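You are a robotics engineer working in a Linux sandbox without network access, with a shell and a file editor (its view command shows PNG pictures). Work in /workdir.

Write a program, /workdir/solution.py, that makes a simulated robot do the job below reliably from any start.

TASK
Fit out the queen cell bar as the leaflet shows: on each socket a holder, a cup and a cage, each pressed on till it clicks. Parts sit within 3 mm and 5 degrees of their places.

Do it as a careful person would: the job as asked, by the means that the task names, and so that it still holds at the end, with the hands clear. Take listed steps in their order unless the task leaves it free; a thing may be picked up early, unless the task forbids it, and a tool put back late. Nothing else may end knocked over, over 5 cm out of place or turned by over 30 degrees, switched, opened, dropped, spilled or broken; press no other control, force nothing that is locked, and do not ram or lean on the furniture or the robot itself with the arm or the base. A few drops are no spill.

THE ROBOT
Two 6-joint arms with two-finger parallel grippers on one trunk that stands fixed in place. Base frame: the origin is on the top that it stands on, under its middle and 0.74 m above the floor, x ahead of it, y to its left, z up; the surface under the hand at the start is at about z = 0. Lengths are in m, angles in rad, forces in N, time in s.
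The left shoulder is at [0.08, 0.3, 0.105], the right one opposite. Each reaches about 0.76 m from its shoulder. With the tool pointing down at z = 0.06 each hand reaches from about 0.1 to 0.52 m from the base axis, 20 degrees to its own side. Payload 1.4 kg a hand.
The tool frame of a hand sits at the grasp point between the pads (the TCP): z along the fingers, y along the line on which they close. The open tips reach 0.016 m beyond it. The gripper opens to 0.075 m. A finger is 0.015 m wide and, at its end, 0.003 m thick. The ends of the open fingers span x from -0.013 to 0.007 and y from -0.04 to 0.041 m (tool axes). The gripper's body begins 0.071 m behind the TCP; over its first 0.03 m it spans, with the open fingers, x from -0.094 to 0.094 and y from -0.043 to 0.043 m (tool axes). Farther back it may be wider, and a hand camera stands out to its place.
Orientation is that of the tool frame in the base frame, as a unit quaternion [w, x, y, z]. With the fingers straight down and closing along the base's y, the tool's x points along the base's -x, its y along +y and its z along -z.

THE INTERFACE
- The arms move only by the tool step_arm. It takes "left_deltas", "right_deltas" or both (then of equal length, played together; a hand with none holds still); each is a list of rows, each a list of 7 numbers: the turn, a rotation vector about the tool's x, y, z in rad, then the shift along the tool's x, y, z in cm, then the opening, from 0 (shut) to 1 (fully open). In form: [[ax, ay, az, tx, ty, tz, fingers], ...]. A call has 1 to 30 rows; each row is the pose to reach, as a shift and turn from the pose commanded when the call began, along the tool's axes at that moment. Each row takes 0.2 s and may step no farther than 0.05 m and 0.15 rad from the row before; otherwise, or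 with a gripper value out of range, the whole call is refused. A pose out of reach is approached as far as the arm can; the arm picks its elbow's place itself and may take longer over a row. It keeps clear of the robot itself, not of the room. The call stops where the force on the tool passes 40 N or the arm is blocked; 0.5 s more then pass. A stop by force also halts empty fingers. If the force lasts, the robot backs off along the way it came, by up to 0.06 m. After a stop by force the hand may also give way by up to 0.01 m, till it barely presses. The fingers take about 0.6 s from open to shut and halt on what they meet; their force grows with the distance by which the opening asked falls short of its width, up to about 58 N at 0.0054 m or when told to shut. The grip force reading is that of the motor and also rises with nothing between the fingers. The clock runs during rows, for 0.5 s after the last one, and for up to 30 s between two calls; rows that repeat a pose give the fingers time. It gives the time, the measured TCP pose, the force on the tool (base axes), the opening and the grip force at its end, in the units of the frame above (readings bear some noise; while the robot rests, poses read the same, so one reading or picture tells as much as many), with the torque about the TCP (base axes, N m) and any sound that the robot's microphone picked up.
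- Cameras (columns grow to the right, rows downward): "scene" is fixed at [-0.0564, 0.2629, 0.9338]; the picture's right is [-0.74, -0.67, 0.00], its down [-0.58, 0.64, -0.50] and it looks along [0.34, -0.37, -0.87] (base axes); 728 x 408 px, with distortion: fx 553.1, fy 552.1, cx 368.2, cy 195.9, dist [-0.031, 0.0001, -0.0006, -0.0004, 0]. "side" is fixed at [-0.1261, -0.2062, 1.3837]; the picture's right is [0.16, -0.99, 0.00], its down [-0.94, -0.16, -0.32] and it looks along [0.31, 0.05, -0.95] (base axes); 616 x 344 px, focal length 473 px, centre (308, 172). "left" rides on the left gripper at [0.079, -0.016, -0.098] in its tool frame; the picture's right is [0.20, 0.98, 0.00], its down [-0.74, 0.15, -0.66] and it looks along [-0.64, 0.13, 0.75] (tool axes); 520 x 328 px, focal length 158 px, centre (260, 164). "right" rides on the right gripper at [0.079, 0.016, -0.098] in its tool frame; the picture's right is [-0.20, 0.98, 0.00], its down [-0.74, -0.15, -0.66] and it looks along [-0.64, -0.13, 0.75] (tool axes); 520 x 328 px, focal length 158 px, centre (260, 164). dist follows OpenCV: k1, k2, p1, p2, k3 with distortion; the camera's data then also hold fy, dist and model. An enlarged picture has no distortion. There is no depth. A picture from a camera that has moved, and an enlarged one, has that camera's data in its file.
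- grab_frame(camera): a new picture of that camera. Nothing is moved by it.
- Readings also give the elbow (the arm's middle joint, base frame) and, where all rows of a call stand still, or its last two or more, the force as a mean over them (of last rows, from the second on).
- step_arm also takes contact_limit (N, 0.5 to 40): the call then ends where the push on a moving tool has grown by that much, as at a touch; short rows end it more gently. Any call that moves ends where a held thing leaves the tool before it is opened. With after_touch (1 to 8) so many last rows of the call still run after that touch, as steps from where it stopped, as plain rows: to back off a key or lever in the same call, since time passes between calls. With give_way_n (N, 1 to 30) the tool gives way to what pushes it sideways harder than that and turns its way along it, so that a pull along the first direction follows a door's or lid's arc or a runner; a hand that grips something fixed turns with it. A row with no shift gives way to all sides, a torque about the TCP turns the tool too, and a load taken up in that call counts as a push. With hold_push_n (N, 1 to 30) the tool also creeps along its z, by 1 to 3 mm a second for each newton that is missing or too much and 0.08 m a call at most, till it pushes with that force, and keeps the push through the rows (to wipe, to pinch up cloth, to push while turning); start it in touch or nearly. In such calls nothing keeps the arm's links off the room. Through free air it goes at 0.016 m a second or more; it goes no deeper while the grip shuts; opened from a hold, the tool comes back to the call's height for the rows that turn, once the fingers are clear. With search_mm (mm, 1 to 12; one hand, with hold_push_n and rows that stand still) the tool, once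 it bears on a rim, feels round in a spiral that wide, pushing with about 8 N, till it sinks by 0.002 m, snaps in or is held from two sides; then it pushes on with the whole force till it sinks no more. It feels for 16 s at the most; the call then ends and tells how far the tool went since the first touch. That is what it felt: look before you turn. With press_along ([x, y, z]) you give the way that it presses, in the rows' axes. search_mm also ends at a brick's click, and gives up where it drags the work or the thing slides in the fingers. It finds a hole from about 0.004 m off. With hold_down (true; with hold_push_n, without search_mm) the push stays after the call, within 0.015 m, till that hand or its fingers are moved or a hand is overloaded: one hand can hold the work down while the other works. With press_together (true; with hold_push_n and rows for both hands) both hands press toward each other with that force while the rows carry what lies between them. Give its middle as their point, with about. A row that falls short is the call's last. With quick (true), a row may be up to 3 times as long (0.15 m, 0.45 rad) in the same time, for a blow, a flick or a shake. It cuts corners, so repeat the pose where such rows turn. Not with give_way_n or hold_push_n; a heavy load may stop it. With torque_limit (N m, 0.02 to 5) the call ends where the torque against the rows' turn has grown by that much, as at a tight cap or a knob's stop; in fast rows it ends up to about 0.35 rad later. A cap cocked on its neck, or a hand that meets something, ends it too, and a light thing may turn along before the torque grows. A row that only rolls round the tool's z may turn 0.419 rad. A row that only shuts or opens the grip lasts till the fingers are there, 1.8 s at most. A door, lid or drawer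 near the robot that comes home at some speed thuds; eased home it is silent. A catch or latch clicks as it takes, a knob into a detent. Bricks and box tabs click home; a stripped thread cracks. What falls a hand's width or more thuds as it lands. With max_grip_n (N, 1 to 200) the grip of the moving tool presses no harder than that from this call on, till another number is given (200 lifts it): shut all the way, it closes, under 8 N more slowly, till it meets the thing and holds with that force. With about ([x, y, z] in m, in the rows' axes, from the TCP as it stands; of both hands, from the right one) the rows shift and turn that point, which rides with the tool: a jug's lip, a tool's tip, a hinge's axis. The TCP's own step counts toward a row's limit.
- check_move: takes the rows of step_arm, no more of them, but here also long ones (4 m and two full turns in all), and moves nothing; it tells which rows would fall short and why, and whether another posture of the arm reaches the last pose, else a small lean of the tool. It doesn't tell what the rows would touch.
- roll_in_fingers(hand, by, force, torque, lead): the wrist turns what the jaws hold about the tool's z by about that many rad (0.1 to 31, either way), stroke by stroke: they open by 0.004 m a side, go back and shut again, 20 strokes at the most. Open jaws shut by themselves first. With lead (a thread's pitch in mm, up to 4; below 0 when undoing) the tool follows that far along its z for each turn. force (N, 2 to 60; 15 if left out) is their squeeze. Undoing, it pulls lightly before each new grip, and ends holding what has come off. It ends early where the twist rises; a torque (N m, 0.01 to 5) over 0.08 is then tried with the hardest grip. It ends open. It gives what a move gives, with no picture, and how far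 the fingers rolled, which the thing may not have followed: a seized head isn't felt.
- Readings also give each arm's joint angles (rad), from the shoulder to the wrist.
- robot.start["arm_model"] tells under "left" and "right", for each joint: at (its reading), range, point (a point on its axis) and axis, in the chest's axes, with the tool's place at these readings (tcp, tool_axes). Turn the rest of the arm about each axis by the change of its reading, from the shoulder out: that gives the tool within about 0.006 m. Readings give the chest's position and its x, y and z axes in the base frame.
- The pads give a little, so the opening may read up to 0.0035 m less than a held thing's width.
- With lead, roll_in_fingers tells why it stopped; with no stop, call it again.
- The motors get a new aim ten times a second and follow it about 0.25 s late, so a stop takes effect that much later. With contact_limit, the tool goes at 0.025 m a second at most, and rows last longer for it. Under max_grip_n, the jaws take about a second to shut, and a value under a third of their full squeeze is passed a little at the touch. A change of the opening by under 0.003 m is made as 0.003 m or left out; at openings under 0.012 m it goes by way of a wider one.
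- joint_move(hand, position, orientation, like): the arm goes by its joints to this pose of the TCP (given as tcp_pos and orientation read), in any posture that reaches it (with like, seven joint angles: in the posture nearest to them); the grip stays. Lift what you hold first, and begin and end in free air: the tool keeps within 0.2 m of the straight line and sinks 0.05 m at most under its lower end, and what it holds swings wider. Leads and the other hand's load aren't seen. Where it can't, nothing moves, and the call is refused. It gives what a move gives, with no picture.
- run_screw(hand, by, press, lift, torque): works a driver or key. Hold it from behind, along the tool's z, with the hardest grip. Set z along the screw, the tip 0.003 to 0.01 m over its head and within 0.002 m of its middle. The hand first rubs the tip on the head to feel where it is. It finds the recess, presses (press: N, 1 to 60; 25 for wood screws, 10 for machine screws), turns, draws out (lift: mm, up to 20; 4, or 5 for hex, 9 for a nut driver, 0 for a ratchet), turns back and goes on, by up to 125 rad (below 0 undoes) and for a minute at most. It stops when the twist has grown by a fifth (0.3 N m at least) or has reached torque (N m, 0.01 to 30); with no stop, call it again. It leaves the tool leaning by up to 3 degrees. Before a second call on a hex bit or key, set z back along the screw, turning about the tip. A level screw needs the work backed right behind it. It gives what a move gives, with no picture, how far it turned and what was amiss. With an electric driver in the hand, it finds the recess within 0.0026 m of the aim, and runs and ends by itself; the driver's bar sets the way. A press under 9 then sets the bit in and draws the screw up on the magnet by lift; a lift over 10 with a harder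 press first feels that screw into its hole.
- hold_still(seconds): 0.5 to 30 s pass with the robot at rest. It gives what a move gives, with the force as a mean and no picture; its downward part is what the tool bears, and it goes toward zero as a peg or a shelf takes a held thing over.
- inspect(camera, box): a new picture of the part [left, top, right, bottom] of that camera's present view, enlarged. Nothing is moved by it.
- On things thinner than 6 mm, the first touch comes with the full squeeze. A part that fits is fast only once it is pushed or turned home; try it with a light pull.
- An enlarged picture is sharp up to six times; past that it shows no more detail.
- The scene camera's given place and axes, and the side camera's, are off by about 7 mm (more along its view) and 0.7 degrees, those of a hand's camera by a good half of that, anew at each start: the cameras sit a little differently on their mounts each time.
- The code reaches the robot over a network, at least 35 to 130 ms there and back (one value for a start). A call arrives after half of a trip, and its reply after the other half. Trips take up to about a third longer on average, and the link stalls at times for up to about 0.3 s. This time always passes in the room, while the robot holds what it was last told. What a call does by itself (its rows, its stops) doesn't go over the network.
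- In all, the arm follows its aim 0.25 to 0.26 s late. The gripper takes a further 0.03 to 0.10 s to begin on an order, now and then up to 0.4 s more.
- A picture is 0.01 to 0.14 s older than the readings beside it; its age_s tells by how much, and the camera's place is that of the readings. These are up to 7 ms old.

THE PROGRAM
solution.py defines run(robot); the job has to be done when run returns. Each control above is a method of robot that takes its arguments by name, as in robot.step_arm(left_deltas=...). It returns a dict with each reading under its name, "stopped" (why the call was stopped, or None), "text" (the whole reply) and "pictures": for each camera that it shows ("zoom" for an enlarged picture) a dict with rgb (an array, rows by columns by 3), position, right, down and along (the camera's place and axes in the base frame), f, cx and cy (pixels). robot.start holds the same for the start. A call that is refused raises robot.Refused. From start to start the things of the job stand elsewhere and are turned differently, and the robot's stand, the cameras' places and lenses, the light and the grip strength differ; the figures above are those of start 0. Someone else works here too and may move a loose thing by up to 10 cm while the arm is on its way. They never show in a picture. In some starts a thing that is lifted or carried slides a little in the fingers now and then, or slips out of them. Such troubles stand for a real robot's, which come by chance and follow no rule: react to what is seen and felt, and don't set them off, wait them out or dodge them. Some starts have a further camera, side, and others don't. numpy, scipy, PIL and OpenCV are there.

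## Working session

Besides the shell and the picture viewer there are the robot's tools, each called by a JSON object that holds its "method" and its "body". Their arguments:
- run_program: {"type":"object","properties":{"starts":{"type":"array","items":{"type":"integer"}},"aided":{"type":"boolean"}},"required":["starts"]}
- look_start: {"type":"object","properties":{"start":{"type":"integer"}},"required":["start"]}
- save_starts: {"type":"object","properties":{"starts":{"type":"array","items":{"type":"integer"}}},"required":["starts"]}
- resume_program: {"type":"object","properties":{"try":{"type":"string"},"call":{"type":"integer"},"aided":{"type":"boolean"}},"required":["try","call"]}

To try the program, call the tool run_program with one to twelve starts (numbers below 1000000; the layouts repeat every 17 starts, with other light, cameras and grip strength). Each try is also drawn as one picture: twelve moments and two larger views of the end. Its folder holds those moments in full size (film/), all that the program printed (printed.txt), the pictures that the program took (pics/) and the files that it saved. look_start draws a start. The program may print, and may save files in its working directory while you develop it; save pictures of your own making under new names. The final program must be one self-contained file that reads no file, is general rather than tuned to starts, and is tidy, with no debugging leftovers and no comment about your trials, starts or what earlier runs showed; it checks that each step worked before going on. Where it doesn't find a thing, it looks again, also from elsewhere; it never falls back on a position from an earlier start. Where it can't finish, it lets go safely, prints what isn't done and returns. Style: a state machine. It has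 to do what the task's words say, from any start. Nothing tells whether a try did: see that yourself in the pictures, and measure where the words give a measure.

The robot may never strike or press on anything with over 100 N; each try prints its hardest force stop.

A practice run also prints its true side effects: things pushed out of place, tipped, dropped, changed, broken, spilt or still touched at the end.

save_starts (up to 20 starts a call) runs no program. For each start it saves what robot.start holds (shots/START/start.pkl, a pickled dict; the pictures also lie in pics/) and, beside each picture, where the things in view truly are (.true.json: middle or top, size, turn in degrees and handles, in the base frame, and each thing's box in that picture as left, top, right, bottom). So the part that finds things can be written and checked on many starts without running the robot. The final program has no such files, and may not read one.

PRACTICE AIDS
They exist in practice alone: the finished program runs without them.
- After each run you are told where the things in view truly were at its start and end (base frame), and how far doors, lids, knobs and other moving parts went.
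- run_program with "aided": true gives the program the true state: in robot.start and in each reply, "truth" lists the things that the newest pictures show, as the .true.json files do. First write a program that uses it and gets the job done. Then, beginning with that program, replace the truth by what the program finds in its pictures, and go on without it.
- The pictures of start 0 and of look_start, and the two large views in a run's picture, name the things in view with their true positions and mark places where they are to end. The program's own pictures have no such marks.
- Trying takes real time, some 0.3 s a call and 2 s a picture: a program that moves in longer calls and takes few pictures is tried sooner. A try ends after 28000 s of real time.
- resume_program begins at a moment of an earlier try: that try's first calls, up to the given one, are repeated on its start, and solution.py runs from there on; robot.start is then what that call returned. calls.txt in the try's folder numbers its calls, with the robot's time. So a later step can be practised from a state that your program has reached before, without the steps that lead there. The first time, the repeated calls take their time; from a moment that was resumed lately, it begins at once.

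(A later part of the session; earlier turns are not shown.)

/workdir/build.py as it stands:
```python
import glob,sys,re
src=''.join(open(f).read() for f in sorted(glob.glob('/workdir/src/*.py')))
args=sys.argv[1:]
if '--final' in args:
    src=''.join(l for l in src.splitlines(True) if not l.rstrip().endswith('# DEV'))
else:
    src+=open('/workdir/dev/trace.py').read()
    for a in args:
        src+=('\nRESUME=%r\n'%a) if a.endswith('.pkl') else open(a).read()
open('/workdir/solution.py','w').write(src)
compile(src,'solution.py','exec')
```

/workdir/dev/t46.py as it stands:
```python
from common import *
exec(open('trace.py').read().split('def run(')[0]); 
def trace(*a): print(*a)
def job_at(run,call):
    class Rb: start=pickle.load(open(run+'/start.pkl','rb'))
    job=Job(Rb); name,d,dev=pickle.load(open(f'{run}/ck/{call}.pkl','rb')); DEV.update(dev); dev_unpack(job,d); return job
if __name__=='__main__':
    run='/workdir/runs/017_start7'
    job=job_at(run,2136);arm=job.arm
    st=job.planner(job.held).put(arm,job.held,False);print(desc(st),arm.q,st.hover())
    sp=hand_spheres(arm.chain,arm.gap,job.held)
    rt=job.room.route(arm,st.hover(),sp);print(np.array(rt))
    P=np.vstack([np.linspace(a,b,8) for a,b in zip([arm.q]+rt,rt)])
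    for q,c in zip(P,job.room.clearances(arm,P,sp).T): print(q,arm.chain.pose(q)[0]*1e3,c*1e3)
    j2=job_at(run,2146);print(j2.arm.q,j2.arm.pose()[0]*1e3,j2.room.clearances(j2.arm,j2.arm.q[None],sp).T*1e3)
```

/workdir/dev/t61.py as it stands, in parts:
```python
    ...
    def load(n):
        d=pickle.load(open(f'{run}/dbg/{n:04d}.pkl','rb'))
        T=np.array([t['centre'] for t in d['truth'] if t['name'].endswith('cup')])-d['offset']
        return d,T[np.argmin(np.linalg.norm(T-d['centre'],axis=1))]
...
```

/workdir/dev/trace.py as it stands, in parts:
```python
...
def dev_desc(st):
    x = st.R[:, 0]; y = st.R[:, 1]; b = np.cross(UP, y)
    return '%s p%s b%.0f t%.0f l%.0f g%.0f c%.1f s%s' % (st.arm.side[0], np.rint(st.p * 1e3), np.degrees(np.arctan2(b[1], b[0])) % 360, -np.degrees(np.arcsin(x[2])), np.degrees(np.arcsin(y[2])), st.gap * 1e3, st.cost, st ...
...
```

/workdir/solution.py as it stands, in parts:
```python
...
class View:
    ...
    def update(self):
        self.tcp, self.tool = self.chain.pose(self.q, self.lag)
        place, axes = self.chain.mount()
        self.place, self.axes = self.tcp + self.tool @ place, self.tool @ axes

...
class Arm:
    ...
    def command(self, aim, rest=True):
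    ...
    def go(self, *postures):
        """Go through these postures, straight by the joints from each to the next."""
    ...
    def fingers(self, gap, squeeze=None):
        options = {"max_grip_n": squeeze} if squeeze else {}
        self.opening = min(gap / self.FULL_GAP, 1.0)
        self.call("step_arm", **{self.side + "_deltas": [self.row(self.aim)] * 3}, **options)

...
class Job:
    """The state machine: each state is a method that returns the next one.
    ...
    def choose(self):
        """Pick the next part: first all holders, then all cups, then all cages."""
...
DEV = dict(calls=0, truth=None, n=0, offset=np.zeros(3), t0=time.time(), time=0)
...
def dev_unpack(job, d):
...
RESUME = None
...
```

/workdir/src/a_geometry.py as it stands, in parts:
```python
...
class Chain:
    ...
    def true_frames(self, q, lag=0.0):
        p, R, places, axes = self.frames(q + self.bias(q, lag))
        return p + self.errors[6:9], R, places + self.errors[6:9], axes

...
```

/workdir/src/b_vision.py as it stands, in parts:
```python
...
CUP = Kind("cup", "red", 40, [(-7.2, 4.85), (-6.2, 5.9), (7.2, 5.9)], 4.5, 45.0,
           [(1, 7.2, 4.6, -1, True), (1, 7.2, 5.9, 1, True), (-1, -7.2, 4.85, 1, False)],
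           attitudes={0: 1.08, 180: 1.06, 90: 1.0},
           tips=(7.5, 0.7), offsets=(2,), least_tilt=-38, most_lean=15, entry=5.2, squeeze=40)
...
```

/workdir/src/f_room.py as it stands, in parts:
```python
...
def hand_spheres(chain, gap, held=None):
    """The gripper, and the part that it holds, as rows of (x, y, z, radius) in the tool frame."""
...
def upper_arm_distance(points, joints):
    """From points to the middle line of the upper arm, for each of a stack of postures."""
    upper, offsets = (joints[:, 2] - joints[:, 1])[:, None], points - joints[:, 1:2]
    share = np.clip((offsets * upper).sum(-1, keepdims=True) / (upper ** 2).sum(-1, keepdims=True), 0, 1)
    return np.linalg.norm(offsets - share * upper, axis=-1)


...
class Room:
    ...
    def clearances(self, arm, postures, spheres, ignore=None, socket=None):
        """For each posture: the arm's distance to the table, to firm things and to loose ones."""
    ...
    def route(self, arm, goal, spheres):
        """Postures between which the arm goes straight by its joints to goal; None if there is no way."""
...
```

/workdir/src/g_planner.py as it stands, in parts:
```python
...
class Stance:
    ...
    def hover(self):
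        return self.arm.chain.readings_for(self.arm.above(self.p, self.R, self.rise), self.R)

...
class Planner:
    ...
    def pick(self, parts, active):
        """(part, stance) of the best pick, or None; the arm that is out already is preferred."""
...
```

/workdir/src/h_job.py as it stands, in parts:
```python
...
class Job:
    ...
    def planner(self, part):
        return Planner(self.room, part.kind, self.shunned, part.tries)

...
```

```bash
cd /workdir/dev; cat > t71.py <<'E'
from t46 import *
np.set_printoptions(precision=3,suppress=True,linewidth=220)
run='/workdir/runs/034_start30'
job=job_at(run,976);arm=job.arm
part=[p for p in job.room.loose if p.kind is CUP and abs(p.centre[1]+.117)<.01][0]
part,st=job.planner(part).pick([part],arm);print(dev_desc(st),st.hover())
sp=hand_spheres(arm.chain,0.024)
rt=job.room.route(arm,st.hover(),sp);print(np.array(rt))
P=np.vstack([np.linspace(a,b,13) for a,b in zip([arm.q]+rt,rt)])
for q,c in zip(P,job.room.clearances(arm,P,sp).T):
    p,R,J,_=arm.chain.true_frames(q);H=p+sp[:,:3]@R.T
    print(q,p,c,'cam',H[-3],'base %.3f upper %.3f shoulder %.3f'%(np.hypot(*(H[-3]-arm.chain.base)[:2]),upper_arm_distance(H[None,-3:-2],J[None])[0,0],np.linalg.norm(H[-3]-J[1])))
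E
python3 t71.py; grep -n "force on the tool" ../runs/0[23]*/log.txt | grep "\*" | cut -c1-120
```

```text
r p[ 165. -126.   17.] b270 t44 l0 g24 c1.0 sNone [ 0.697 -0.716  2.643  0.641  0.997 -0.739]
[[-0.002 -0.047  1.709  1.461  1.574 -0.002]
 [ 0.681 -0.656  2.467  0.729  1.005 -0.758]
 [ 0.697 -0.716  2.643  0.641  0.997 -0.739]]
[-0.002 -0.047  1.709  1.461  1.574 -0.002] [ 0.277 -0.3    0.164] [0.148 0.073 0.126] cam [ 0.189 -0.278  0.27 ] base 0.131 upper 0.118 shoulder 0.204
[-0.002 -0.047  1.709  1.461  1.574 -0.002] [ 0.277 -0.3    0.164] [0.148 0.073 0.126] cam [ 0.189 -0.278  0.27 ] base 0.131 upper 0.118 shoulder 0.204
[-0.002 -0.047  1.709  1.461  1.574 -0.002] [ 0.277 -0.3    0.164] [0.148 0.073 0.126] cam [ 0.189 -0.278  0.27 ] base 0.131 upper 0.118 shoulder 0.204
[-0.002 -0.047  1.709  1.461  1.574 -0.002] [ 0.277 -0.3    0.164] [0.148 0.073 0.126] cam [ 0.189 -0.278  0.27 ] base 0.131 upper 0.118 shoulder 0.204
[-0.002 -0.047  1.709  1.461  1.574 -0.002] [ 0.277 -0.3    0.164] [0.148 0.073 0.126] cam [ 0.189 -0.278  0.27 ] base 0.131 upper 0.118 shoulder 0.204
[-0.002 -0.047  1.709  1.461  1.574 -0.002] [ 0.277 -0.3    0.164] [0.148 0.073 0.126] cam [ 0.189 -0.278  0.27 ] base 0.131 upper 0.118 shoulder 0.204
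[-0.002 -0.047  1.709  1.461  1.574 -0.002] [ 0.277 -0.3    0.164] [0.148 0.073 0.126] cam [ 0.189 -0.278  0.27 ] base 0.131 upper 0.118 shoulder 0.204
[-0.002 -0.047  1.709  1.461  1.574 -0.002] [ 0.277 -0.3    0.164] [0.148 0.073 0.126] cam [ 0.189 -0.278  0.27 ] base 0.131 upper 0.118 shoulder 0.204
[-0.002 -0.047  1.709  1.461  1.574 -0.002] [ 0.277 -0.3    0.164] [0.148 0.073 0.126] cam [ 0.189 -0.278  0.27 ] base 0.131 upper 0.118 shoulder 0.204
[-0.002 -0.047  1.709  1.461  1.574 -0.002] [ 0.277 -0.3    0.164] [0.148 0.073 0.126] cam [ 0.189 -0.278  0.27 ] base 0.131 upper 0.118 shoulder 0.204
[-0.002 -0.047  1.709  1.461  1.574 -0.002] [ 0.277 -0.3    0.164] [0.148 0.073 0.126] cam [ 0.189 -0.278  0.27 ] base 0.131 upper 0.118 shoulder 0.204
[-0.002 -0.047  1.709  1.461  1.574 -0.002] [ 0.277 -0.3    0.164] [0.148 0.073 0.126] cam [ 0.189 -0.278  0.27 ] base 0.131 upper 0.118 shoulder 0.204
[-0.002 -0.047  1.709  1.461  1.574 -0.002] [ 0.277 -0.3    0.164] [0.148 0.073 0.126] cam [ 0.189 -0.278  0.27 ] base 0.131 upper 0.118 shoulder 0.204
[-0.002 -0.047  1.709  1.461  1.574 -0.002] [ 0.277 -0.3    0.164] [0.148 0.073 0.126] cam [ 0.189 -0.278  0.27 ] base 0.131 upper 0.118 shoulder 0.204
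[ 0.055 -0.098  1.772  1.4    1.527 -0.065] [ 0.275 -0.282  0.159] [0.142 0.072 0.12 ] cam [ 0.181 -0.277  0.261] base 0.123 upper 0.117 shoulder 0.191
[ 0.112 -0.149  1.835  1.339  1.479 -0.128] [ 0.272 -0.265  0.153] [0.136 0.071 0.114] cam [ 0.173 -0.276  0.25 ] base 0.116 upper 0.116 shoulder 0.179
[ 0.169 -0.199  1.898  1.278  1.432 -0.191] [ 0.268 -0.248  0.147] [0.129 0.07  0.107] cam [ 0.167 -0.276  0.239] base 0.110 upper 0.115 shoulder 0.166
[ 0.226 -0.25   1.962  1.217  1.384 -0.254] [ 0.263 -0.232  0.142] [0.123 0.069 0.101] cam [ 0.162 -0.277  0.227] base 0.105 upper 0.114 shoulder 0.153
[ 0.282 -0.301  2.025  1.156  1.337 -0.317] [ 0.257 -0.215  0.137] [0.118 0.062 0.096] cam [ 0.159 -0.277  0.214] base 0.102 upper 0.112 shoulder 0.141
[ 0.339 -0.352  2.088  1.095  1.289 -0.38 ] [ 0.249 -0.2    0.131] [0.112 0.051 0.09 ] cam [ 0.157 -0.276  0.201] base 0.100 upper 0.110 shoulder 0.129
[ 0.396 -0.402  2.151  1.034  1.242 -0.443] [ 0.241 -0.184  0.126] [0.107 0.043 0.085] cam [ 0.156 -0.276  0.187] base 0.100 upper 0.108 shoulder 0.119
[ 0.453 -0.453  2.214  0.973  1.195 -0.506] [ 0.232 -0.169  0.121] [0.103 0.037 0.081] cam [ 0.157 -0.274  0.173] base 0.100 upper 0.105 shoulder 0.110
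[ 0.51  -0.504  2.277  0.912  1.147 -0.569] [ 0.222 -0.155  0.116] [0.099 0.035 0.077] cam [ 0.158 -0.271  0.159] base 0.103 upper 0.102 shoulder 0.103
[ 0.567 -0.555  2.341  0.851  1.1   -0.632] [ 0.21  -0.141  0.112] [0.095 0.038 0.073] cam [ 0.161 -0.267  0.145] base 0.106 upper 0.098 shoulder 0.098
[ 0.624 -0.605  2.404  0.79   1.052 -0.695] [ 0.198 -0.128  0.108] [0.091 0.043 0.069] cam [ 0.163 -0.261  0.131] base 0.111 upper 0.097 shoulder 0.097
[ 0.681 -0.656  2.467  0.729  1.005 -0.758] [ 0.184 -0.116  0.104] [0.087 0.048 0.067] cam [ 0.166 -0.253  0.118] base 0.116 upper 0.099 shoulder 0.099
[ 0.681 -0.656  2.467  0.729  1.005 -0.758] [ 0.184 -0.116  0.104] [0.087 0.048 0.067] cam [ 0.166 -0.253  0.118] base 0.116 upper 0.099 shoulder 0.099
[ 0.682 -0.661  2.482  0.722  1.004 -0.757] [ 0.183 -0.117  0.1  ] [0.084 0.046 0.063] cam [ 0.164 -0.254  0.115] base 0.114 upper 0.097 shoulder 0.097
[ 0.684 -0.666  2.496  0.715  1.004 -0.755] [ 0.181 -0.118  0.097] [0.081 0.045 0.06 ] cam [ 0.163 -0.255  0.111] base 0.113 upper 0.095 shoulder 0.095
[ 0.685 -0.671  2.511  0.707  1.003 -0.753] [ 0.18  -0.118  0.093] [0.077 0.043 0.056] cam [ 0.161 -0.255  0.108] base 0.111 upper 0.093 shoulder 0.093
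[ 0.686 -0.676  2.526  0.7    1.002 -0.752] [ 0.178 -0.119  0.09 ] [0.074 0.041 0.053] cam [ 0.16  -0.256  0.105] base 0.109 upper 0.091 shoulder 0.091
[ 0.688 -0.681  2.54   0.693  1.002 -0.75 ] [ 0.176 -0.12   0.087] [0.07 0.04 0.05] cam [ 0.158 -0.257  0.102] base 0.108 upper 0.089 shoulder 0.089
[ 0.689 -0.686  2.555  0.685  1.001 -0.748] [ 0.175 -0.121  0.083] [0.067 0.038 0.047] cam [ 0.157 -0.258  0.098] base 0.106 upper 0.088 shoulder 0.088
[ 0.69  -0.691  2.569  0.678  1.    -0.747] [ 0.173 -0.122  0.08 ] [0.064 0.036 0.043] cam [ 0.155 -0.259  0.095] base 0.104 upper 0.086 shoulder 0.086
[ 0.692 -0.696  2.584  0.671  1.    -0.745] [ 0.172 -0.122  0.076] [0.06  0.034 0.04 ] cam [ 0.154 -0.259  0.092] base 0.102 upper 0.085 shoulder 0.085
[ 0.693 -0.701  2.599  0.663  0.999 -0.744] [ 0.17  -0.123  0.073] [0.057 0.033 0.038] cam [ 0.152 -0.26   0.089] base 0.101 upper 0.083 shoulder 0.083
[ 0.695 -0.706  2.613  0.656  0.998 -0.742] [ 0.168 -0.124  0.069] [0.053 0.031 0.035] cam [ 0.151 -0.261  0.085] base 0.099 upper 0.082 shoulder 0.082
[ 0.696 -0.711  2.628  0.649  0.998 -0.74 ] [ 0.166 -0.125  0.066] [0.05  0.029 0.033] cam [ 0.149 -0.262  0.082] base 0.097 upper 0.081 shoulder 0.081
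[ 0.697 -0.716  2.643  0.641  0.997 -0.739] [ 0.165 -0.126  0.062] [0.047 0.027 0.031] cam [ 0.148 -0.263  0.079] base 0.095 upper 0.080 shoulder 0.080
../runs/024_start3/log.txt:1152:  * joint_move  stopped (right hand): the force on the tool passed its limit at 40 N (th
../runs/026_start0/log.txt:458:  * joint_move  stopped (left hand): the force on the tool passed its limit at 40 N (the 
../runs/026_start12/log.txt:616:  * joint_move  stopped (right hand): the force on the tool passed its limit at 40 N (th
../runs/030_start9/log.txt:207:  * joint_move  stopped (left hand): the force on the tool passed its limit at 40 N (the 
../runs/033_start11/log.txt:257:  * hold_still  stopped (left hand): the force on the tool passed its limit at 40 N (the
../runs/034_start30/log.txt:309:  * joint_move  stopped (right hand): the force on the tool passed its limit at 40 N (th
```

```bash
cd /workdir; ls exp | tail -8; cat > exp/e40.py <<'E'

def run(robot):
    robot.start = pickle.load(open(os.path.dirname(RESUME) + '/../start.pkl', 'rb'))
    job = Job(robot)
    name, d, dev = pickle.load(open(RESUME, 'rb')); DEV.update(dev); dev_unpack(job, d)
    np.set_printoptions(precision=3)
    arm = job.arm
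    def tell(tag, r=None):
        p, R, J, _ = arm.chain.true_frames(arm.q); sp = hand_spheres(arm.chain, 0.024); H = p + sp[:, :3] @ R.T
        print(tag, 'q', arm.q, 'aim', arm.aim, 'F', arm.force, 'cam', H[-3], 'clear', job.room.clearances(arm, arm.q[None], sp).T[0])
    job.choose()
    arm.fingers(job.stance.gap)
    hover = job.stance.hover(); print('hover', hover)
    tell('start')
    home = arm.q.copy()
    for s in (0.3, 0.5, 0.6, 0.7, 0.75, 0.8, 0.85, 0.9, 0.95, 1.0):
        try:
            arm.command(home + s * (hover - home))
        except Interrupted as e:
            print('STOP', e); tell(s)
            robot.grab_frame(camera='scene'); break
        tell(s)
        if s in (0.7, 0.85, 1.0): robot.inspect(camera='scene', box=[380, 0, 728, 195])
    arm.go(home)
    tell('home')
    try:
        arm.go(hover)
    except Interrupted as e:
        print('STOP', e)
    tell('direct')
    robot.inspect(camera='scene', box=[380, 0, 728, 195])
E
python3 build.py exp/e40.py /workdir/runs/034_start30/ck/976.pkl; grep -n "^RESUME\|^def run" solution.py
```

```text
e61.py
e62.py
e63.py
e64.py
e65.py
e66.py
k1.py
lib.py
2287:def run(robot):
2391:RESUME = None
2392:def run(robot):
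2408:def run(robot):
2439:RESUME='/workdir/runs/034_start30/ck/976.pkl'
```

{"method": "resume_program", "body": {"try": "034_start30", "call": 976}}

```text
start 30: the program ran to its end; ended at 894 s after 36 calls; force stops 1, the hardest at 40 N; side effects: none; picture: runs/035_start30/film.png
truly, at the start (base frame, m): cup holder middle [0.362, -0.119, 0.008], turned 75.0 degrees; queen cell cup middle [0.31, 0.027, 0.006], turned -131.0 degrees; cell cage middle [0.263, -0.53, 0.012], turned -48.0 degrees; cup holder middle [0.35, 0.039, 0.008], turned -81.0 degrees; queen cell cup middle [0.48, 0.168, 0.006], turned 140.0 degrees; cell cage middle [0.398, -0.214, 0.012], turned 40.0 degrees; cup holder middle [0.375, -0.027, 0.008], turned 85.0 degrees; queen cell cup middle [0.158, 0.189, 0.006], turned 116.0 degrees; cell cage middle [0.306, -0.18, 0.012], turned 154.0 degrees; cup holder middle [0.272, 0.084, 0.008], turned -164.0 degrees; queen cell cup middle [0.434, -0.039, 0.006], turned -13.0 degrees; cell cage middle [0.413, -0.425, 0.012], turned 71.0 degrees; cup holder middle [0.34, 0.184, 0.008], turned 55.0 degrees; queen cell cup middle [0.455, -0.22, 0.006], turned -132.0 degrees; cell cage middle [0.306, -0.356, 0.011], turned -10.0 degrees; leaflet middle [0.589, -0.239, 0.133], turned -87.0 degrees
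truly, at the end (base frame, m): cup holder middle [0.235, -0.068, 0.035], turned 151.0 degrees; queen cell cup middle [0.235, -0.068, 0.045], turned 28.0 degrees; cell cage middle [0.263, -0.53, 0.012], turned -48.0 degrees; cup holder middle [0.235, -0.292, 0.035], turned -20.0 degrees; queen cell cup middle [0.171, -0.115, 0.006], turned 179.0 degrees; cell cage middle [0.398, -0.214, 0.012], turned 40.0 degrees; cup holder middle [0.235, -0.124, 0.035], turned 145.0 degrees; queen cell cup middle [0.158, 0.189, 0.006], turned 116.0 degrees; cell cage middle [0.306, -0.18, 0.012], turned 154.0 degrees; cup holder middle [0.234, -0.236, 0.036], turned -119.0 degrees; queen cell cup middle [0.434, -0.039, 0.006], turned -13.0 degrees; cell cage middle [0.413, -0.425, 0.012], turned 71.0 degrees; cup holder middle [0.235, -0.18, 0.035], turned -109.0 degrees; queen cell cup middle [0.455, -0.22, 0.006], turned -132.0 degrees; cell cage middle [0.306, -0.356, 0.011], turned -10.0 degrees; cell bar middle [0.235, -0.18, 0.024], turned -90.0 degrees
hover [ 0.697 -0.716  2.643  0.641  0.997 -0.739]
start q [ 0.    -0.038  1.721  1.468  1.571 -0.007] aim [-0.003 -0.038  1.722  1.469  1.566 -0.013] F [-0.7, -0.6, 0.1] cam [ 0.188 -0.279  0.269] clear [0.144 0.071 0.122]
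0.3 q [ 0.206 -0.236  1.983  1.237  1.414 -0.211] aim [ 0.209 -0.241  1.998  1.22   1.399 -0.226] F [2.3, 0.2, 2.4] cam [ 0.158 -0.276  0.226] clear [0.115 0.063 0.093]
0.5 q [ 0.344 -0.368  2.166  1.072  1.3   -0.358] aim [ 0.349 -0.377  2.182  1.055  1.284 -0.373] F [3.6, -0.6, 3.2] cam [ 0.146 -0.278  0.188] clear [0.094 0.035 0.072]
0.6 q [ 0.415 -0.436  2.258  0.991  1.244 -0.431] aim [ 0.418 -0.445  2.274  0.972  1.227 -0.446] F [3.3, 0.0, 2.9] cam [ 0.143 -0.278  0.168] clear [0.084 0.022 0.062]
0.7 q [ 0.48  -0.504  2.351  0.906  1.182 -0.508] aim [ 0.488 -0.513  2.366  0.889  1.169 -0.519] F [3.4, -0.9, 2.7] cam [ 0.143 -0.278  0.146] clear [0.074 0.018 0.052]
0.75 q [ 0.52  -0.541  2.398  0.864  1.159 -0.538] aim [ 0.523 -0.547  2.412  0.848  1.14  -0.556] F [2.6, -0.8, 3.2] cam [ 0.142 -0.276  0.136] clear [0.07  0.018 0.048]
0.8 q [ 0.555 -0.576  2.443  0.824  1.131 -0.576] aim [ 0.558 -0.581  2.458  0.807  1.112 -0.592] F [3.2, -0.9, 3.6] cam [ 0.143 -0.275  0.125] clear [0.066 0.018 0.044]
0.85 q [ 0.583 -0.606  2.487  0.784  1.094 -0.616] aim [ 0.593 -0.614  2.504  0.765  1.083 -0.629] F [3.7, -0.4, 2.8] cam [ 0.144 -0.273  0.115] clear [0.061 0.02  0.039]
0.9 q [ 0.625 -0.642  2.532  0.742  1.075 -0.644] aim [ 0.628 -0.648  2.551  0.724  1.054 -0.665] F [3.5, 0.2, 3.1] cam [ 0.144 -0.27   0.105] clear [0.057 0.021 0.035]
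0.95 q [ 0.661 -0.679  2.581  0.7    1.04  -0.688] aim [ 0.662 -0.682  2.597  0.683  1.026 -0.702] F [1.5, 0.8, 3.5] cam [ 0.145 -0.267  0.094] clear [0.053 0.023 0.032]
1.0 q [ 0.693 -0.717  2.628  0.66   1.016 -0.723] aim [ 0.697 -0.716  2.643  0.641  0.997 -0.739] F [2.9, 0.0, 3.3] cam [ 0.146 -0.265  0.083] clear [0.049 0.025 0.032]
home q [-0.002 -0.035  1.721  1.468  1.574 -0.003] aim [-0.002 -0.027  1.702  1.48   1.585  0.009] F [-3.2, 0.0, -3.1] cam [ 0.189 -0.278  0.268] clear [0.143 0.071 0.122]
STOP stopped (right hand): the force on the tool passed its limit at 40 N (the readings are from after the stop); the commanded pose is now the measured one
direct q [ 0.552 -0.569  2.464  0.838  1.152 -0.55 ] aim [ 0.552 -0.569  2.464  0.838  1.152 -0.55 ] F [-1.8, 0.5, -1.9] cam [ 0.135 -0.279  0.123] clear [0.056 0.01  0.034]
```

```bash
cd /workdir; cat > exp/e40.py <<'E'

def run(robot):
    robot.start = pickle.load(open(os.path.dirname(RESUME) + '/../start.pkl', 'rb'))
    job = Job(robot)
    name, d, dev = pickle.load(open(RESUME, 'rb')); DEV.update(dev); dev_unpack(job, d)
    np.set_printoptions(precision=3)
    arm = job.arm
    def tell(tag, r=None):
        p, R, J, _ = arm.chain.true_frames(arm.q); sp = hand_spheres(arm.chain, 0.024); H = p + sp[:, :3] @ R.T
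        print(tag, 't %.1f' % DEV['time'], 'q-aim', arm.q - arm.aim, 'F', arm.force, 'cam', H[-3], 'clear', job.room.clearances(arm, arm.q[None], sp).T[0])
    job.choose()
    arm.fingers(job.stance.gap)
    hover = job.stance.hover(); print('hover', hover)
    tell('start')
    home = arm.q.copy()
    for n, rest in ((6, False), (4, False), (3, False), (2, True), (2, False)):
        print('legs', n, rest)
        try:
            for s in np.linspace(0, 1, n + 1)[1:]:
                arm.command(home + s * (hover - home), rest=rest or s == 1)
                tell('%.2f' % s)
        except Interrupted as e:
            print('STOP', e); tell(s)
            robot.inspect(camera='scene', box=[380, 0, 728, 195])
        for s in (0.7, 0.5, 0.25, 0): arm.command(home + s * (hover - home), rest=False)
E
python3 build.py exp/e40.py /workdir/runs/034_start30/ck/976.pkl
```

```text
(no output)
```

{"method": "resume_program", "body": {"try": "034_start30", "call": 976}}

```text
start 30: the program ran to its end; ended at 909 s after 50 calls; force stops 2, the hardest at 40 N; side effects: none; picture: runs/036_start30/film.png
truly, at the start (base frame, m): cup holder middle [0.362, -0.119, 0.008], turned 75.0 degrees; queen cell cup middle [0.31, 0.027, 0.006], turned -131.0 degrees; cell cage middle [0.263, -0.53, 0.012], turned -48.0 degrees; cup holder middle [0.35, 0.039, 0.008], turned -81.0 degrees; queen cell cup middle [0.48, 0.168, 0.006], turned 140.0 degrees; cell cage middle [0.398, -0.214, 0.012], turned 40.0 degrees; cup holder middle [0.375, -0.027, 0.008], turned 85.0 degrees; queen cell cup middle [0.158, 0.189, 0.006], turned 116.0 degrees; cell cage middle [0.306, -0.18, 0.012], turned 154.0 degrees; cup holder middle [0.272, 0.084, 0.008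], turned -164.0 degrees; queen cell cup middle [0.434, -0.039, 0.006], turned -13.0 degrees; cell cage middle [0.413, -0.425, 0.012], turned 71.0 degrees; cup holder middle [0.34, 0.184, 0.008], turned 55.0 degrees; queen cell cup middle [0.455, -0.22, 0.006], turned -132.0 degrees; cell cage middle [0.306, -0.356, 0.011], turned -10.0 degrees; leaflet middle [0.589, -0.239, 0.133], turned -87.0 degrees
truly, at the end (base frame, m): cup holder middle [0.235, -0.068, 0.035], turned 151.0 degrees; queen cell cup middle [0.235, -0.068, 0.045], turned 28.0 degrees; cell cage middle [0.263, -0.53, 0.012], turned -48.0 degrees; cup holder middle [0.235, -0.292, 0.035], turned -20.0 degrees; queen cell cup middle [0.171, -0.115, 0.006], turned 179.0 degrees; cell cage middle [0.398, -0.214, 0.012], turned 40.0 degrees; cup holder middle [0.235, -0.124, 0.035], turned 145.0 degrees; queen cell cup middle [0.158, 0.189, 0.006], turned 116.0 degrees; cell cage middle [0.306, -0.18, 0.012], turned 154.0 degrees; cup holder middle [0.234, -0.236, 0.036], turned -119.0 degrees; queen cell cup middle [0.434, -0.039, 0.006], turned -13.0 degrees; cell cage middle [0.413, -0.425, 0.012], turned 71.0 degrees; cup holder middle [0.235, -0.18, 0.035], turned -109.0 degrees; queen cell cup middle [0.455, -0.22, 0.006], turned -132.0 degrees; cell cage middle [0.306, -0.356, 0.011], turned -10.0 degrees; cell bar middle [0.235, -0.18, 0.024], turned -90.0 degrees
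251] clear [0.13  0.066 0.108]
0.33 t 869.8 q-aim [-0.003  0.009 -0.017  0.038  0.023  0.033] F [1.9, 0.5, 2.9] cam [ 0.152 -0.275  0.222] clear [0.112 0.059 0.09 ]
0.50 t 870.7 q-aim [-0.012  0.01  -0.02   0.043  0.022  0.029] F [2.4, -0.3, 2.5] cam [ 0.142 -0.278  0.191] clear [0.094 0.034 0.072]
0.67 t 871.6 q-aim [-0.011  0.01  -0.017  0.043  0.022  0.029] F [2.0, 0.2, 3.5] cam [ 0.138 -0.279  0.156] clear [0.076 0.013 0.054]
0.83 t 872.5 q-aim [-0.007  0.004 -0.016  0.043  0.026  0.029] F [2.2, -0.4, 2.6] cam [ 0.138 -0.277  0.12 ] clear [0.061 0.014 0.039]
1.00 t 874.5 q-aim [-0.006  0.006 -0.016  0.019  0.017  0.018] F [3.5, 0.0, 2.4] cam [ 0.146 -0.265  0.083] clear [0.048 0.025 0.031]
legs 4 False
0.25 t 879.3 q-aim [-0.005  0.004 -0.014  0.043  0.022  0.035] F [2.2, -0.1, 3.2] cam [ 0.157 -0.274  0.238] clear [0.122 0.062 0.1  ]
0.50 t 880.3 q-aim [-0.003  0.002 -0.016  0.046  0.028  0.04 ] F [2.5, 0.1, 1.9] cam [ 0.14  -0.277  0.192] clear [0.095 0.033 0.073]
0.75 t 881.3 q-aim [-0.005  0.002 -0.016  0.051  0.031  0.039] F [1.3, -0.4, 2.1] cam [ 0.135 -0.279  0.139] clear [0.068 0.01  0.046]
1.00 t 883.4 q-aim [-0.004  0.004 -0.015  0.017  0.015  0.018] F [2.6, 0.4, 2.9] cam [ 0.146 -0.264  0.083] clear [0.048 0.025 0.032]
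legs 3 False
0.33 t 888.3 q-aim [-0.003  0.006 -0.017  0.051  0.025  0.036] F [2.0, 0.5, 3.2] cam [ 0.15  -0.275  0.224] clear [0.113 0.057 0.091]
0.67 t 889.3 q-aim [-0.006  0.01  -0.021  0.055  0.03   0.038] F [2.4, -0.6, 3.7] cam [ 0.136 -0.279  0.158] clear [0.077 0.012 0.055]
1.00 t 891.5 q-aim [-0.002  0.006 -0.016  0.02   0.019  0.011] F [3.3, 0.3, 2.6] cam [ 0.147 -0.265  0.083] clear [0.048 0.026 0.031]
legs 2 True
0.50 t 897.5 q-aim [-0.003  0.007 -0.016  0.017  0.015  0.017] F [2.6, 0.1, 4.1] cam [ 0.146 -0.277  0.188] clear [0.095 0.035 0.073]
STOP stopped (right hand): the force on the tool passed its limit at 40 N (the readings are from after the stop); the commanded pose is now the measured one
1.0 t 898.8 q-aim [0. 0. 0. 0. 0. 0.] F [-2.0, -0.1, -2.6] cam [ 0.135 -0.278  0.122] clear [0.058 0.01  0.036]
legs 2 False
0.50 t 903.8 q-aim [-0.005  0.003 -0.018  0.057  0.03   0.043] F [1.6, 0.4, 1.9] cam [ 0.138 -0.278  0.193] clear [0.095 0.033 0.073]
STOP stopped (right hand): the force on the tool passed its limit at 40 N (the readings are from after the stop); the commanded pose is now the measured one
1.0 t 905.0 q-aim [0. 0. 0. 0. 0. 0.] F [-1.5, 0.1, -3.3] cam [ 0.134 -0.279  0.123] clear [0.056 0.009 0.034]
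```

```bash
cd /workdir; sed -n '750,785p;912,1030p' runs/034_start20/log.txt | cut -c1-200 | uniq -c | sed 's/^ *//' 
```

```text
1   lifted -0.4562 [-0.75  0.05  9.14]
1   site #279 sup 0.86 n 148 [ 133.42 -229.89   25.08] [-0.31 -0.2   0.01]
1   lifted -0.6645 [-0.41  0.13 17.74]
1   held #280 like 0.64 second 0.38 slide -0.0 swing 0.77 1.00 0.2  gap 21.9 TRUE-est [-0.16 -0.9  -0.14] tilt 1
1 [carry] call 2584 t 1985 cpu 181 mem 268 filled [2 3 2 2 2]
1   PLAN cage [ 0.7  -0.08 31.33] [-0.02 -0.   -1.  ] r p[ 134. -343.  102.] b120 t1 l0 g35 c3.5 s4
1 [align] call 2607 t 1992 cpu 182 mem 268 filled [2 3 2 2 2]
1   held #281 like 0.59 second 0.33 slide -0.0 swing 0.43 0.87 0.1  gap 21.9 TRUE-est [ 0.51 -0.82 -1.01] tilt 1
1   site #282 sup 0.99 n 93 [ 132.66 -342.19   24.85] [ 0.32 -0.23  0.06]
1 REFUSED joint_move it found no way there; nothing moved
1   held #283 like 0.55 second 0.33 slide -0.0 swing 0.26 0.59 0.1  gap 21.9 TRUE-est [ 1.32 -1.2  -1.29] tilt 1
1   site #284 sup 0.94 n 101 [ 132.72 -341.55   25.91] [-0.29 -0.57  0.25]
1   >align cage miss [-0.95 -0.98 16.57] centre [-0.96 -0.97 16.57] tilt 0.6 cam [-0.5   0.87] TRUE [-2.  -1.  17.2] tilt 1
1   held #285 like 0.52 second 0.31 slide -0.0 swing 0.23 0.47 0.3  gap 21.9 TRUE-est [ 0.96 -0.33 -1.31] tilt 1
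1   site #286 sup 0.91 n 104 [ 132.63 -341.89   25.24] [ 0.   -1.17  0.14]
1   >align cage miss [-0.26  0.31  9.27] centre [-0.52  0.48  9.27] tilt 0.8 cam [-0.5   0.87] TRUE [-2.   1.   9.2] tilt 1
1 [press] call 2623 t 2002 cpu 183 mem 268 filled [2 3 2 2 2]
1   touch [ 0.   -4.   -5.35 -7.99 -8.09 -8.61] [1.6, -0.9, 11.9]
1   push 10 [0.28 1.   0.41] [1.1, -1.3, 10.8] 0
1   push 15 [ 0.    0.96 -0.35] [0.4, 1.0, 15.0] 0
1   * joint_move heard: snap None 
1   push 20 [ 0.13  0.31 -1.31] [1.0, 0.1, 21.2] 1
1 [release] call 2641 t 2019 cpu 183 mem 268 filled [2 3 2 2 2]
1   site #287 sup 1.00 n 61 [ 133.27 -342.03   25.16] [ 0.89 -1.12  0.26]
1   seated #288 sup 0.78 n 114 [ 133.95 -342.03   70.89] tool [29.72  0.58 68.49] gamma -1.6 side 1.0 gap 34.8 TRUE-est [ 1.12 -0.71  0.11] tilt 0
1   >seated share 0.76 cage miss [ 0.68 -0.   -1.07]  cam [-0.5   0.87] TRUE [0.  0.  0.2] tilt 0
1 [choose] call 2650 t 2026 cpu 183 mem 268 filled [2 3 2 2 3]
1   PLAN cage [ 306.42 -258.74   11.08] [0.19 0.98 0.08] r p[ 308. -251.   21.] b79 t-0 l0 g35 c0.6 sNone
1 [approach] call 2650 t 2026 cpu 185 mem 268 filled [2 3 2 2 3]
1   UNSEEN #289 [ 306.42 -258.74   11.08] moved [0. 0. 0.] turned 0 ev 0.00 was 0.00 face [ 0.52  0.31 -0.  ] TRUE-est [ 13.65 -25.     0.92] tilt 90
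1 [choose] call 2657 t 2034 cpu 186 mem 268 filled [2 3 2 2 3]
1   PLAN cage [ 318.86 -284.12    8.7 ] [ 0.97 -0.22 -0.07] r p[ 312. -282.   18.] b167 t-0 l0 g35 c0.1 sNone
1 [approach] call 2657 t 2034 cpu 187 mem 268 filled [2 3 2 2 3]
1   seen #290 [ 320.29 -283.05    9.01] moved [1.43 1.06 0.31] turned 5 ev 0.71 was 0.18 face [8.95 2.96] TRUE-est [-0.21 -0.68  2.99] tilt 90
1 [grasp] call 2663 t 2040 cpu 187 mem 268 filled [2 3 2 2 3]
1   follow #291 sup 0.98 n 114 [ 321.61 -282.61    9.75] tool [-6.77  0.52 30.63] gamma -93.4 side 0.0 gap 34.8 TRUE-est [-1.54 -1.13  2.25] tilt 90
1   seen #341 [ 220.6  -228.97   33.65] moved [-1.18  0.06  0.65] turned 1 ev 1.00 was 1.21 face [50.79 -0.44] TRUE-est [ 0.47 -0.76 -0.65] tilt 0
1 [grasp] call 3192 t 2436 cpu 210 mem 268 filled [3 3 2 2 3]
1   follow #342 sup 0.89 n 114 [ 221.08 -228.97   33.49] tool [-19.64   1.28  47.66] gamma 28.0 side 0.6 gap 34.8 TRUE-est [-0.01 -0.76 -0.49] tilt 0
1   follow #343 sup 0.86 n 102 [ 222.5  -228.42   32.89] tool [ 5.31  2.3  -0.28] gamma 28.2 side 1.4 gap 34.8 TRUE-est [-1.43 -1.32  0.11] tilt 0
1   follow #344 sup 0.93 n 98 [ 222.14 -228.13   32.87] tool [ 6.59  0.9  -0.99] gamma 28.0 side 1.2 gap 34.8 TRUE-est [-1.07 -1.61  0.13] tilt 0
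1   grip True 0.0216 want [ 5.79  0.   -0.42] seen [ 6.67  0.93 -0.94]
1 [carry] call 3228 t 2468 cpu 211 mem 268 filled [3 3 2 2 3]
1   PLAN cage [ 6.59  0.   -0.99] [ 0.47  0.   -0.88] r p[ 140. -288.   67.] b165 t-28 l0 g35 c9.6 s3
1 [align] call 3237 t 2472 cpu 212 mem 268 filled [3 3 2 2 3]
1   held #346 like 0.53 second 0.53 slide -4.0 swing 0.42 0.74 1.1  gap 21.6 TRUE-est [-1.62 -0.49  2.7 ] tilt 0
1   site #347 sup 0.91 n 110 [ 135.08 -286.03   25.6 ] [-0.4  -0.05  0.31]
5 REFUSED joint_move it found no way there; nothing moved
1   held #348 like 0.46 second 0.43 slide -6.0 swing 0.32 0.70 1.8  gap 21.6 TRUE-est [-1.21  0.35  3.73] tilt 2
1   site #349 sup 0.90 n 163 [ 134.43 -285.76   27.26] [-0.15 -0.92  0.3 ]
1   >align cage miss [ 1.49 -1.36 14.22] centre [ 1.85 -1.33 14.21] tilt 1.5 cam [-0.86  0.23] TRUE [ 0.   0.  21.2] tilt 2
5 REFUSED joint_move it found no way there; nothing moved
1   held #350 like 0.47 second 0.44 slide -6.0 swing 0.31 0.64 2.0  gap 21.6 TRUE-est [-1.67 -0.12  4.52] tilt 4
1   site #351 sup 0.91 n 152 [ 134.51 -285.81   26.74] [-0.27 -2.23  0.3 ]
1   >align cage miss [ 3.79 -1.03  6.95] centre [ 3.23 -0.8   6.95] tilt 1.3 cam [-0.88  0.23] TRUE [ 1.   0.  14.2] tilt 4
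5 REFUSED joint_move it found no way there; nothing moved
1   held #352 like 0.48 second 0.44 slide -5.6 swing 0.34 0.70 1.6  gap 21.6 TRUE-est [-2.08  0.73  4.02] tilt 4
1   site #353 sup 0.90 n 156 [ 134.58 -285.98   26.84] [-0.25 -3.36  0.3 ]
1   >align cage miss [ 4.41 -0.65  7.35] centre [ 3.58 -0.49  7.34] tilt 1.9 cam [-0.88  0.23] TRUE [ 1.   1.  14.2] tilt 4
5 REFUSED joint_move it found no way there; nothing moved
1   held #354 like 0.46 second 0.43 slide -5.4 swing 0.33 0.72 1.6  gap 21.6 TRUE-est [-2.05  0.48  3.36] tilt 3
1   site #355 sup 0.90 n 144 [ 134.78 -285.91   26.94] [-0.3  -4.04  0.38]
1   >align cage miss [ 3.65 -0.45  6.91] centre [ 3.35 -0.3   6.91] tilt 3.5 cam [-0.87  0.23] TRUE [ 1.   1.  13.2] tilt 3
5 REFUSED joint_move it found no way there; nothing moved
1   held #356 like 0.46 second 0.43 slide -6.0 swing 0.33 0.57 1.7  gap 21.6 TRUE-est [-1.38 -0.08  4.49] tilt 2
1   site #357 sup 0.90 n 140 [ 135.02 -286.     27.27] [-0.31 -4.43  0.32]
1   >align cage miss [3.34 0.21 5.45] centre [2.45 0.34 5.44] tilt 2.9 cam [-0.87  0.23] TRUE [ 1.   1.  13.2] tilt 2
5 REFUSED joint_move it found no way there; nothing moved
1   held #358 like 0.45 second 0.42 slide -4.6 swing 0.37 0.63 1.3  gap 21.6 TRUE-est [-1.89  0.05  3.94] tilt 0
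1   site #359 sup 0.90 n 141 [ 135.26 -286.13   26.08] [-0.44 -4.89  0.34]
1   >align cage miss [ 4.11 -0.77  9.19] centre [ 4.82 -0.76  9.18] tilt 6.1 cam [-0.85  0.23] TRUE [ 3.   0.  15.2] tilt 1
1 [withdraw] call 3311 t 2530 cpu 214 mem 268 filled [3 3 2 2 3]
2 REFUSED joint_move it found no way there; nothing moved
1   site #360 sup 0.95 n 93 [ 135.34 -286.44   26.18] [-0.17 -4.84  0.35]
1   lifted 0.0973 [ 2.58 -0.79 16.21]
1   held #361 like 0.54 second 0.47 slide -6.0 swing 0.37 0.66 1.8  gap 21.6 TRUE-est [-2.19  0.15  5.06] tilt 0
1 [carry] call 3321 t 2538 cpu 214 mem 268 filled [3 3 2 2 3]
1   PLAN cage [ 3.07 -0.48  3.73] [ 0.44  0.   -0.9 ] r p[ 225. -232.   35.] b120 t-26 l0 g35 c16.9 sNone
1 [set_down] call 3338 t 2542 cpu 215 mem 268 filled [3 3 2 2 3]
1   touch [  0.    -3.12  -5.86  -8.86 -11.84 -12.34 -12.79] [0.5, -1.0, 6.3]
1 [choose] call 3369 t 2571 cpu 215 mem 268 filled [3 3 2 2 3]
1   PLAN cage [ 217.88 -225.6    33.  ] [0. 0. 1.] r p[ 218. -231.   30.] b90 t-28 l0 g35 c2.0 sNone
1 [approach] call 3370 t 2571 cpu 217 mem 268 filled [3 3 2 2 3]
1   seen #362 [ 215.69 -225.47   33.64] moved [-2.19  0.13  0.64] turned 1 ev 1.00 was 1.50 face [50.59 -0.46] TRUE-est [ 0.38 -0.27 -0.64] tilt 0
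1 [grasp] call 3375 t 2577 cpu 218 mem 268 filled [3 3 2 2 3]
1   follow #363 sup 0.97 n 114 [ 216.42 -225.91   32.96] tool [-20.39   2.48  47.34] gamma 28.3 side 0.3 gap 34.6 TRUE-est [-0.34  0.17  0.04] tilt 0
1   follow #364 sup 0.83 n 100 [ 217.8  -225.15   32.69] tool [5.98 2.36 0.16] gamma 28.4 side 1.0 gap 34.6 TRUE-est [-1.73 -0.58  0.31] tilt 0
1   follow #365 sup 0.96 n 95 [ 217.06 -224.99   33.12] tool [ 6.25 -0.22 -0.22] gamma 28.5 side 1.4 gap 34.6 TRUE-est [-0.99 -0.75 -0.12] tilt 0
1   grip True 0.0216 want [ 5.79  0.   -0.42] seen [ 6.25 -0.18 -0.22]
1 [carry] call 3411 t 2608 cpu 218 mem 268 filled [3 3 2 2 3]
1   PLAN cage [ 6.25 -0.   -0.22] [ 0.48  0.   -0.88] r p[ 140. -287.   68.] b172 t-29 l0 g35 c12.3 s3
1 [align] call 3423 t 2614 cpu 219 mem 268 filled [3 3 2 2 3]
1   held #367 like 0.32 second 0.33 slide -1.6 swing 0.52 0.84 0.2  gap 21.6 TRUE-est [-0.76 -0.8  -0.53] tilt 0
1   site #368 sup 0.95 n 116 [ 135.42 -285.77   25.43] [-0.47 -0.06  0.42]
1   held #369 like 0.32 second 0.33 slide -0.8 swing 0.48 0.86 0.3  gap 21.6 TRUE-est [-1.22 -0.81 -1.43] tilt 0
1   site #370 sup 0.90 n 149 [ 134.85 -285.37   27.13] [-0.3  -0.98  0.36]
1   >align cage miss [ 0.18  0.44 15.49] centre [ 0.44  0.43 15.49] tilt 1.4 cam [-0.87  0.11] TRUE [-1.   1.  17.2] tilt 0
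1   held #371 like 0.38 second 0.36 slide -5.6 swing 0.35 0.62 1.8  gap 21.6 TRUE-est [-1.94  0.35  2.87] tilt 1
1   site #372 sup 0.94 n 143 [ 135.26 -286.19   27.23] [-0.11 -1.74  0.19]
1   >align cage miss [-1.1   0.02  3.11] centre [-0.24  0.1   3.09] tilt 3.2 cam [-0.87  0.11] TRUE [-2.   1.   9.2] tilt 1
4 REFUSED joint_move it found no way there; nothing moved
1   held #373 like 0.32 second 0.33 slide -0.0 swing 0.37 0.72 -0.4  gap 21.6 TRUE-est [-1.52 -0.83 -1.35] tilt 3
1   site #374 sup 0.92 n 154 [ 135.3  -286.13   26.79] [ 0.24 -2.4   0.28]
1   >align cage miss [ 1.87  1.79 12.8 ] centre [ 0.29  1.23 12.76] tilt 0.8 cam [-0.89  0.11] TRUE [-1.   1.  14.2] tilt 3
1   held #375 like 0.36 second 0.34 slide -1.4 swing 0.44 0.73 0.4  gap 21.6 TRUE-est [-0.72 -0.08 -1.05] tilt 0
1   site #376 sup 0.93 n 148 [ 134.97 -286.11   26.81] [-0.18 -2.77  0.2 ]
1   >align cage miss [-0.65 -0.73  8.45] centre [-0.18 -0.55  8.44] tilt 3.6 cam [-0.87  0.11] TRUE [-1.   0.  10.2] tilt 0
1   held #377 like 0.36 second 0.33 slide -2.6 swing 0.44 0.70 0.9  gap 21.6 TRUE-est [-0.86 -0.9   0.97] tilt 0
1   site #378 sup 0.93 n 146 [ 134.73 -285.62   27.21] [-0.14 -3.09  0.23]
1   >align cage miss [-0.45 -0.52  7.02] centre [ 0.21 -0.23  7.02] tilt 4.3 cam [-0.87  0.11] TRUE [-1.   0.  11.2] tilt 0
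2 REFUSED joint_move it found no way there; nothing moved
1   held #379 like 0.32 second 0.31 slide 0.2 swing 0.39 0.54 -0.2  gap 21.6 TRUE-est [-0.62 -1.03 -1.94] tilt 1
1   site #380 sup 0.96 n 143 [ 134.58 -285.47   26.74] [ 0.04 -3.65  0.35]
1   >align cage miss [ 0.36  0.55 10.4 ] centre [ 0.11  0.76 10.39] tilt 3.2 cam [-0.88  0.11] TRUE [-1.   1.  11.2] tilt 1
1 [press] call 3467 t 2644 cpu 222 mem 268 filled [3 3 2 2 3]
1   touch [ 0.   -3.12 -5.53 -6.23 -6.59] [2.9, -1.2, 8.7]
1   push 10 [ 4.41 -0.77 -1.09] [0.4, -0.4, 11.0] 0
1   * joint_move heard: snap None 
1   push 15 [ 4.33 -0.7  -2.76] [2.1, -1.8, 18.2] 1
1 [release] call 3481 t 2657 cpu 222 mem 268 filled [3 3 2 2 3]
1   site #381 sup 0.94 n 109 [ 134.05 -286.28   26.45] [ 0.61 -3.04  0.1 ]
1   seated #382 sup 0.96 n 114 [ 134.44 -286.17   72.33] tool [25.37 -3.87 66.53] gamma 17.4 side 2.3 gap 34.6 TRUE-est [ 0.64 -0.57 -1.33] tilt 0
1   >seated share 1.00 cage miss [ 0.38  0.12 -0.92]  cam [-0.94  0.13] TRUE [0.  0.  0.2] tilt 0
1 [choose] call 3494 t 2667 cpu 222 mem 268 filled [3 3 2 3 3]
1   PLAN cage [ 193.77 -383.25   11.11] [-0.51 -0.86 -0.03] r p[ 198. -377.   21.] b59 t-0 l0 g35 c1.5 sNone
1 [approach] call 3497 t 2667 cpu 223 mem 268 filled [3 3 2 3 3]
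```

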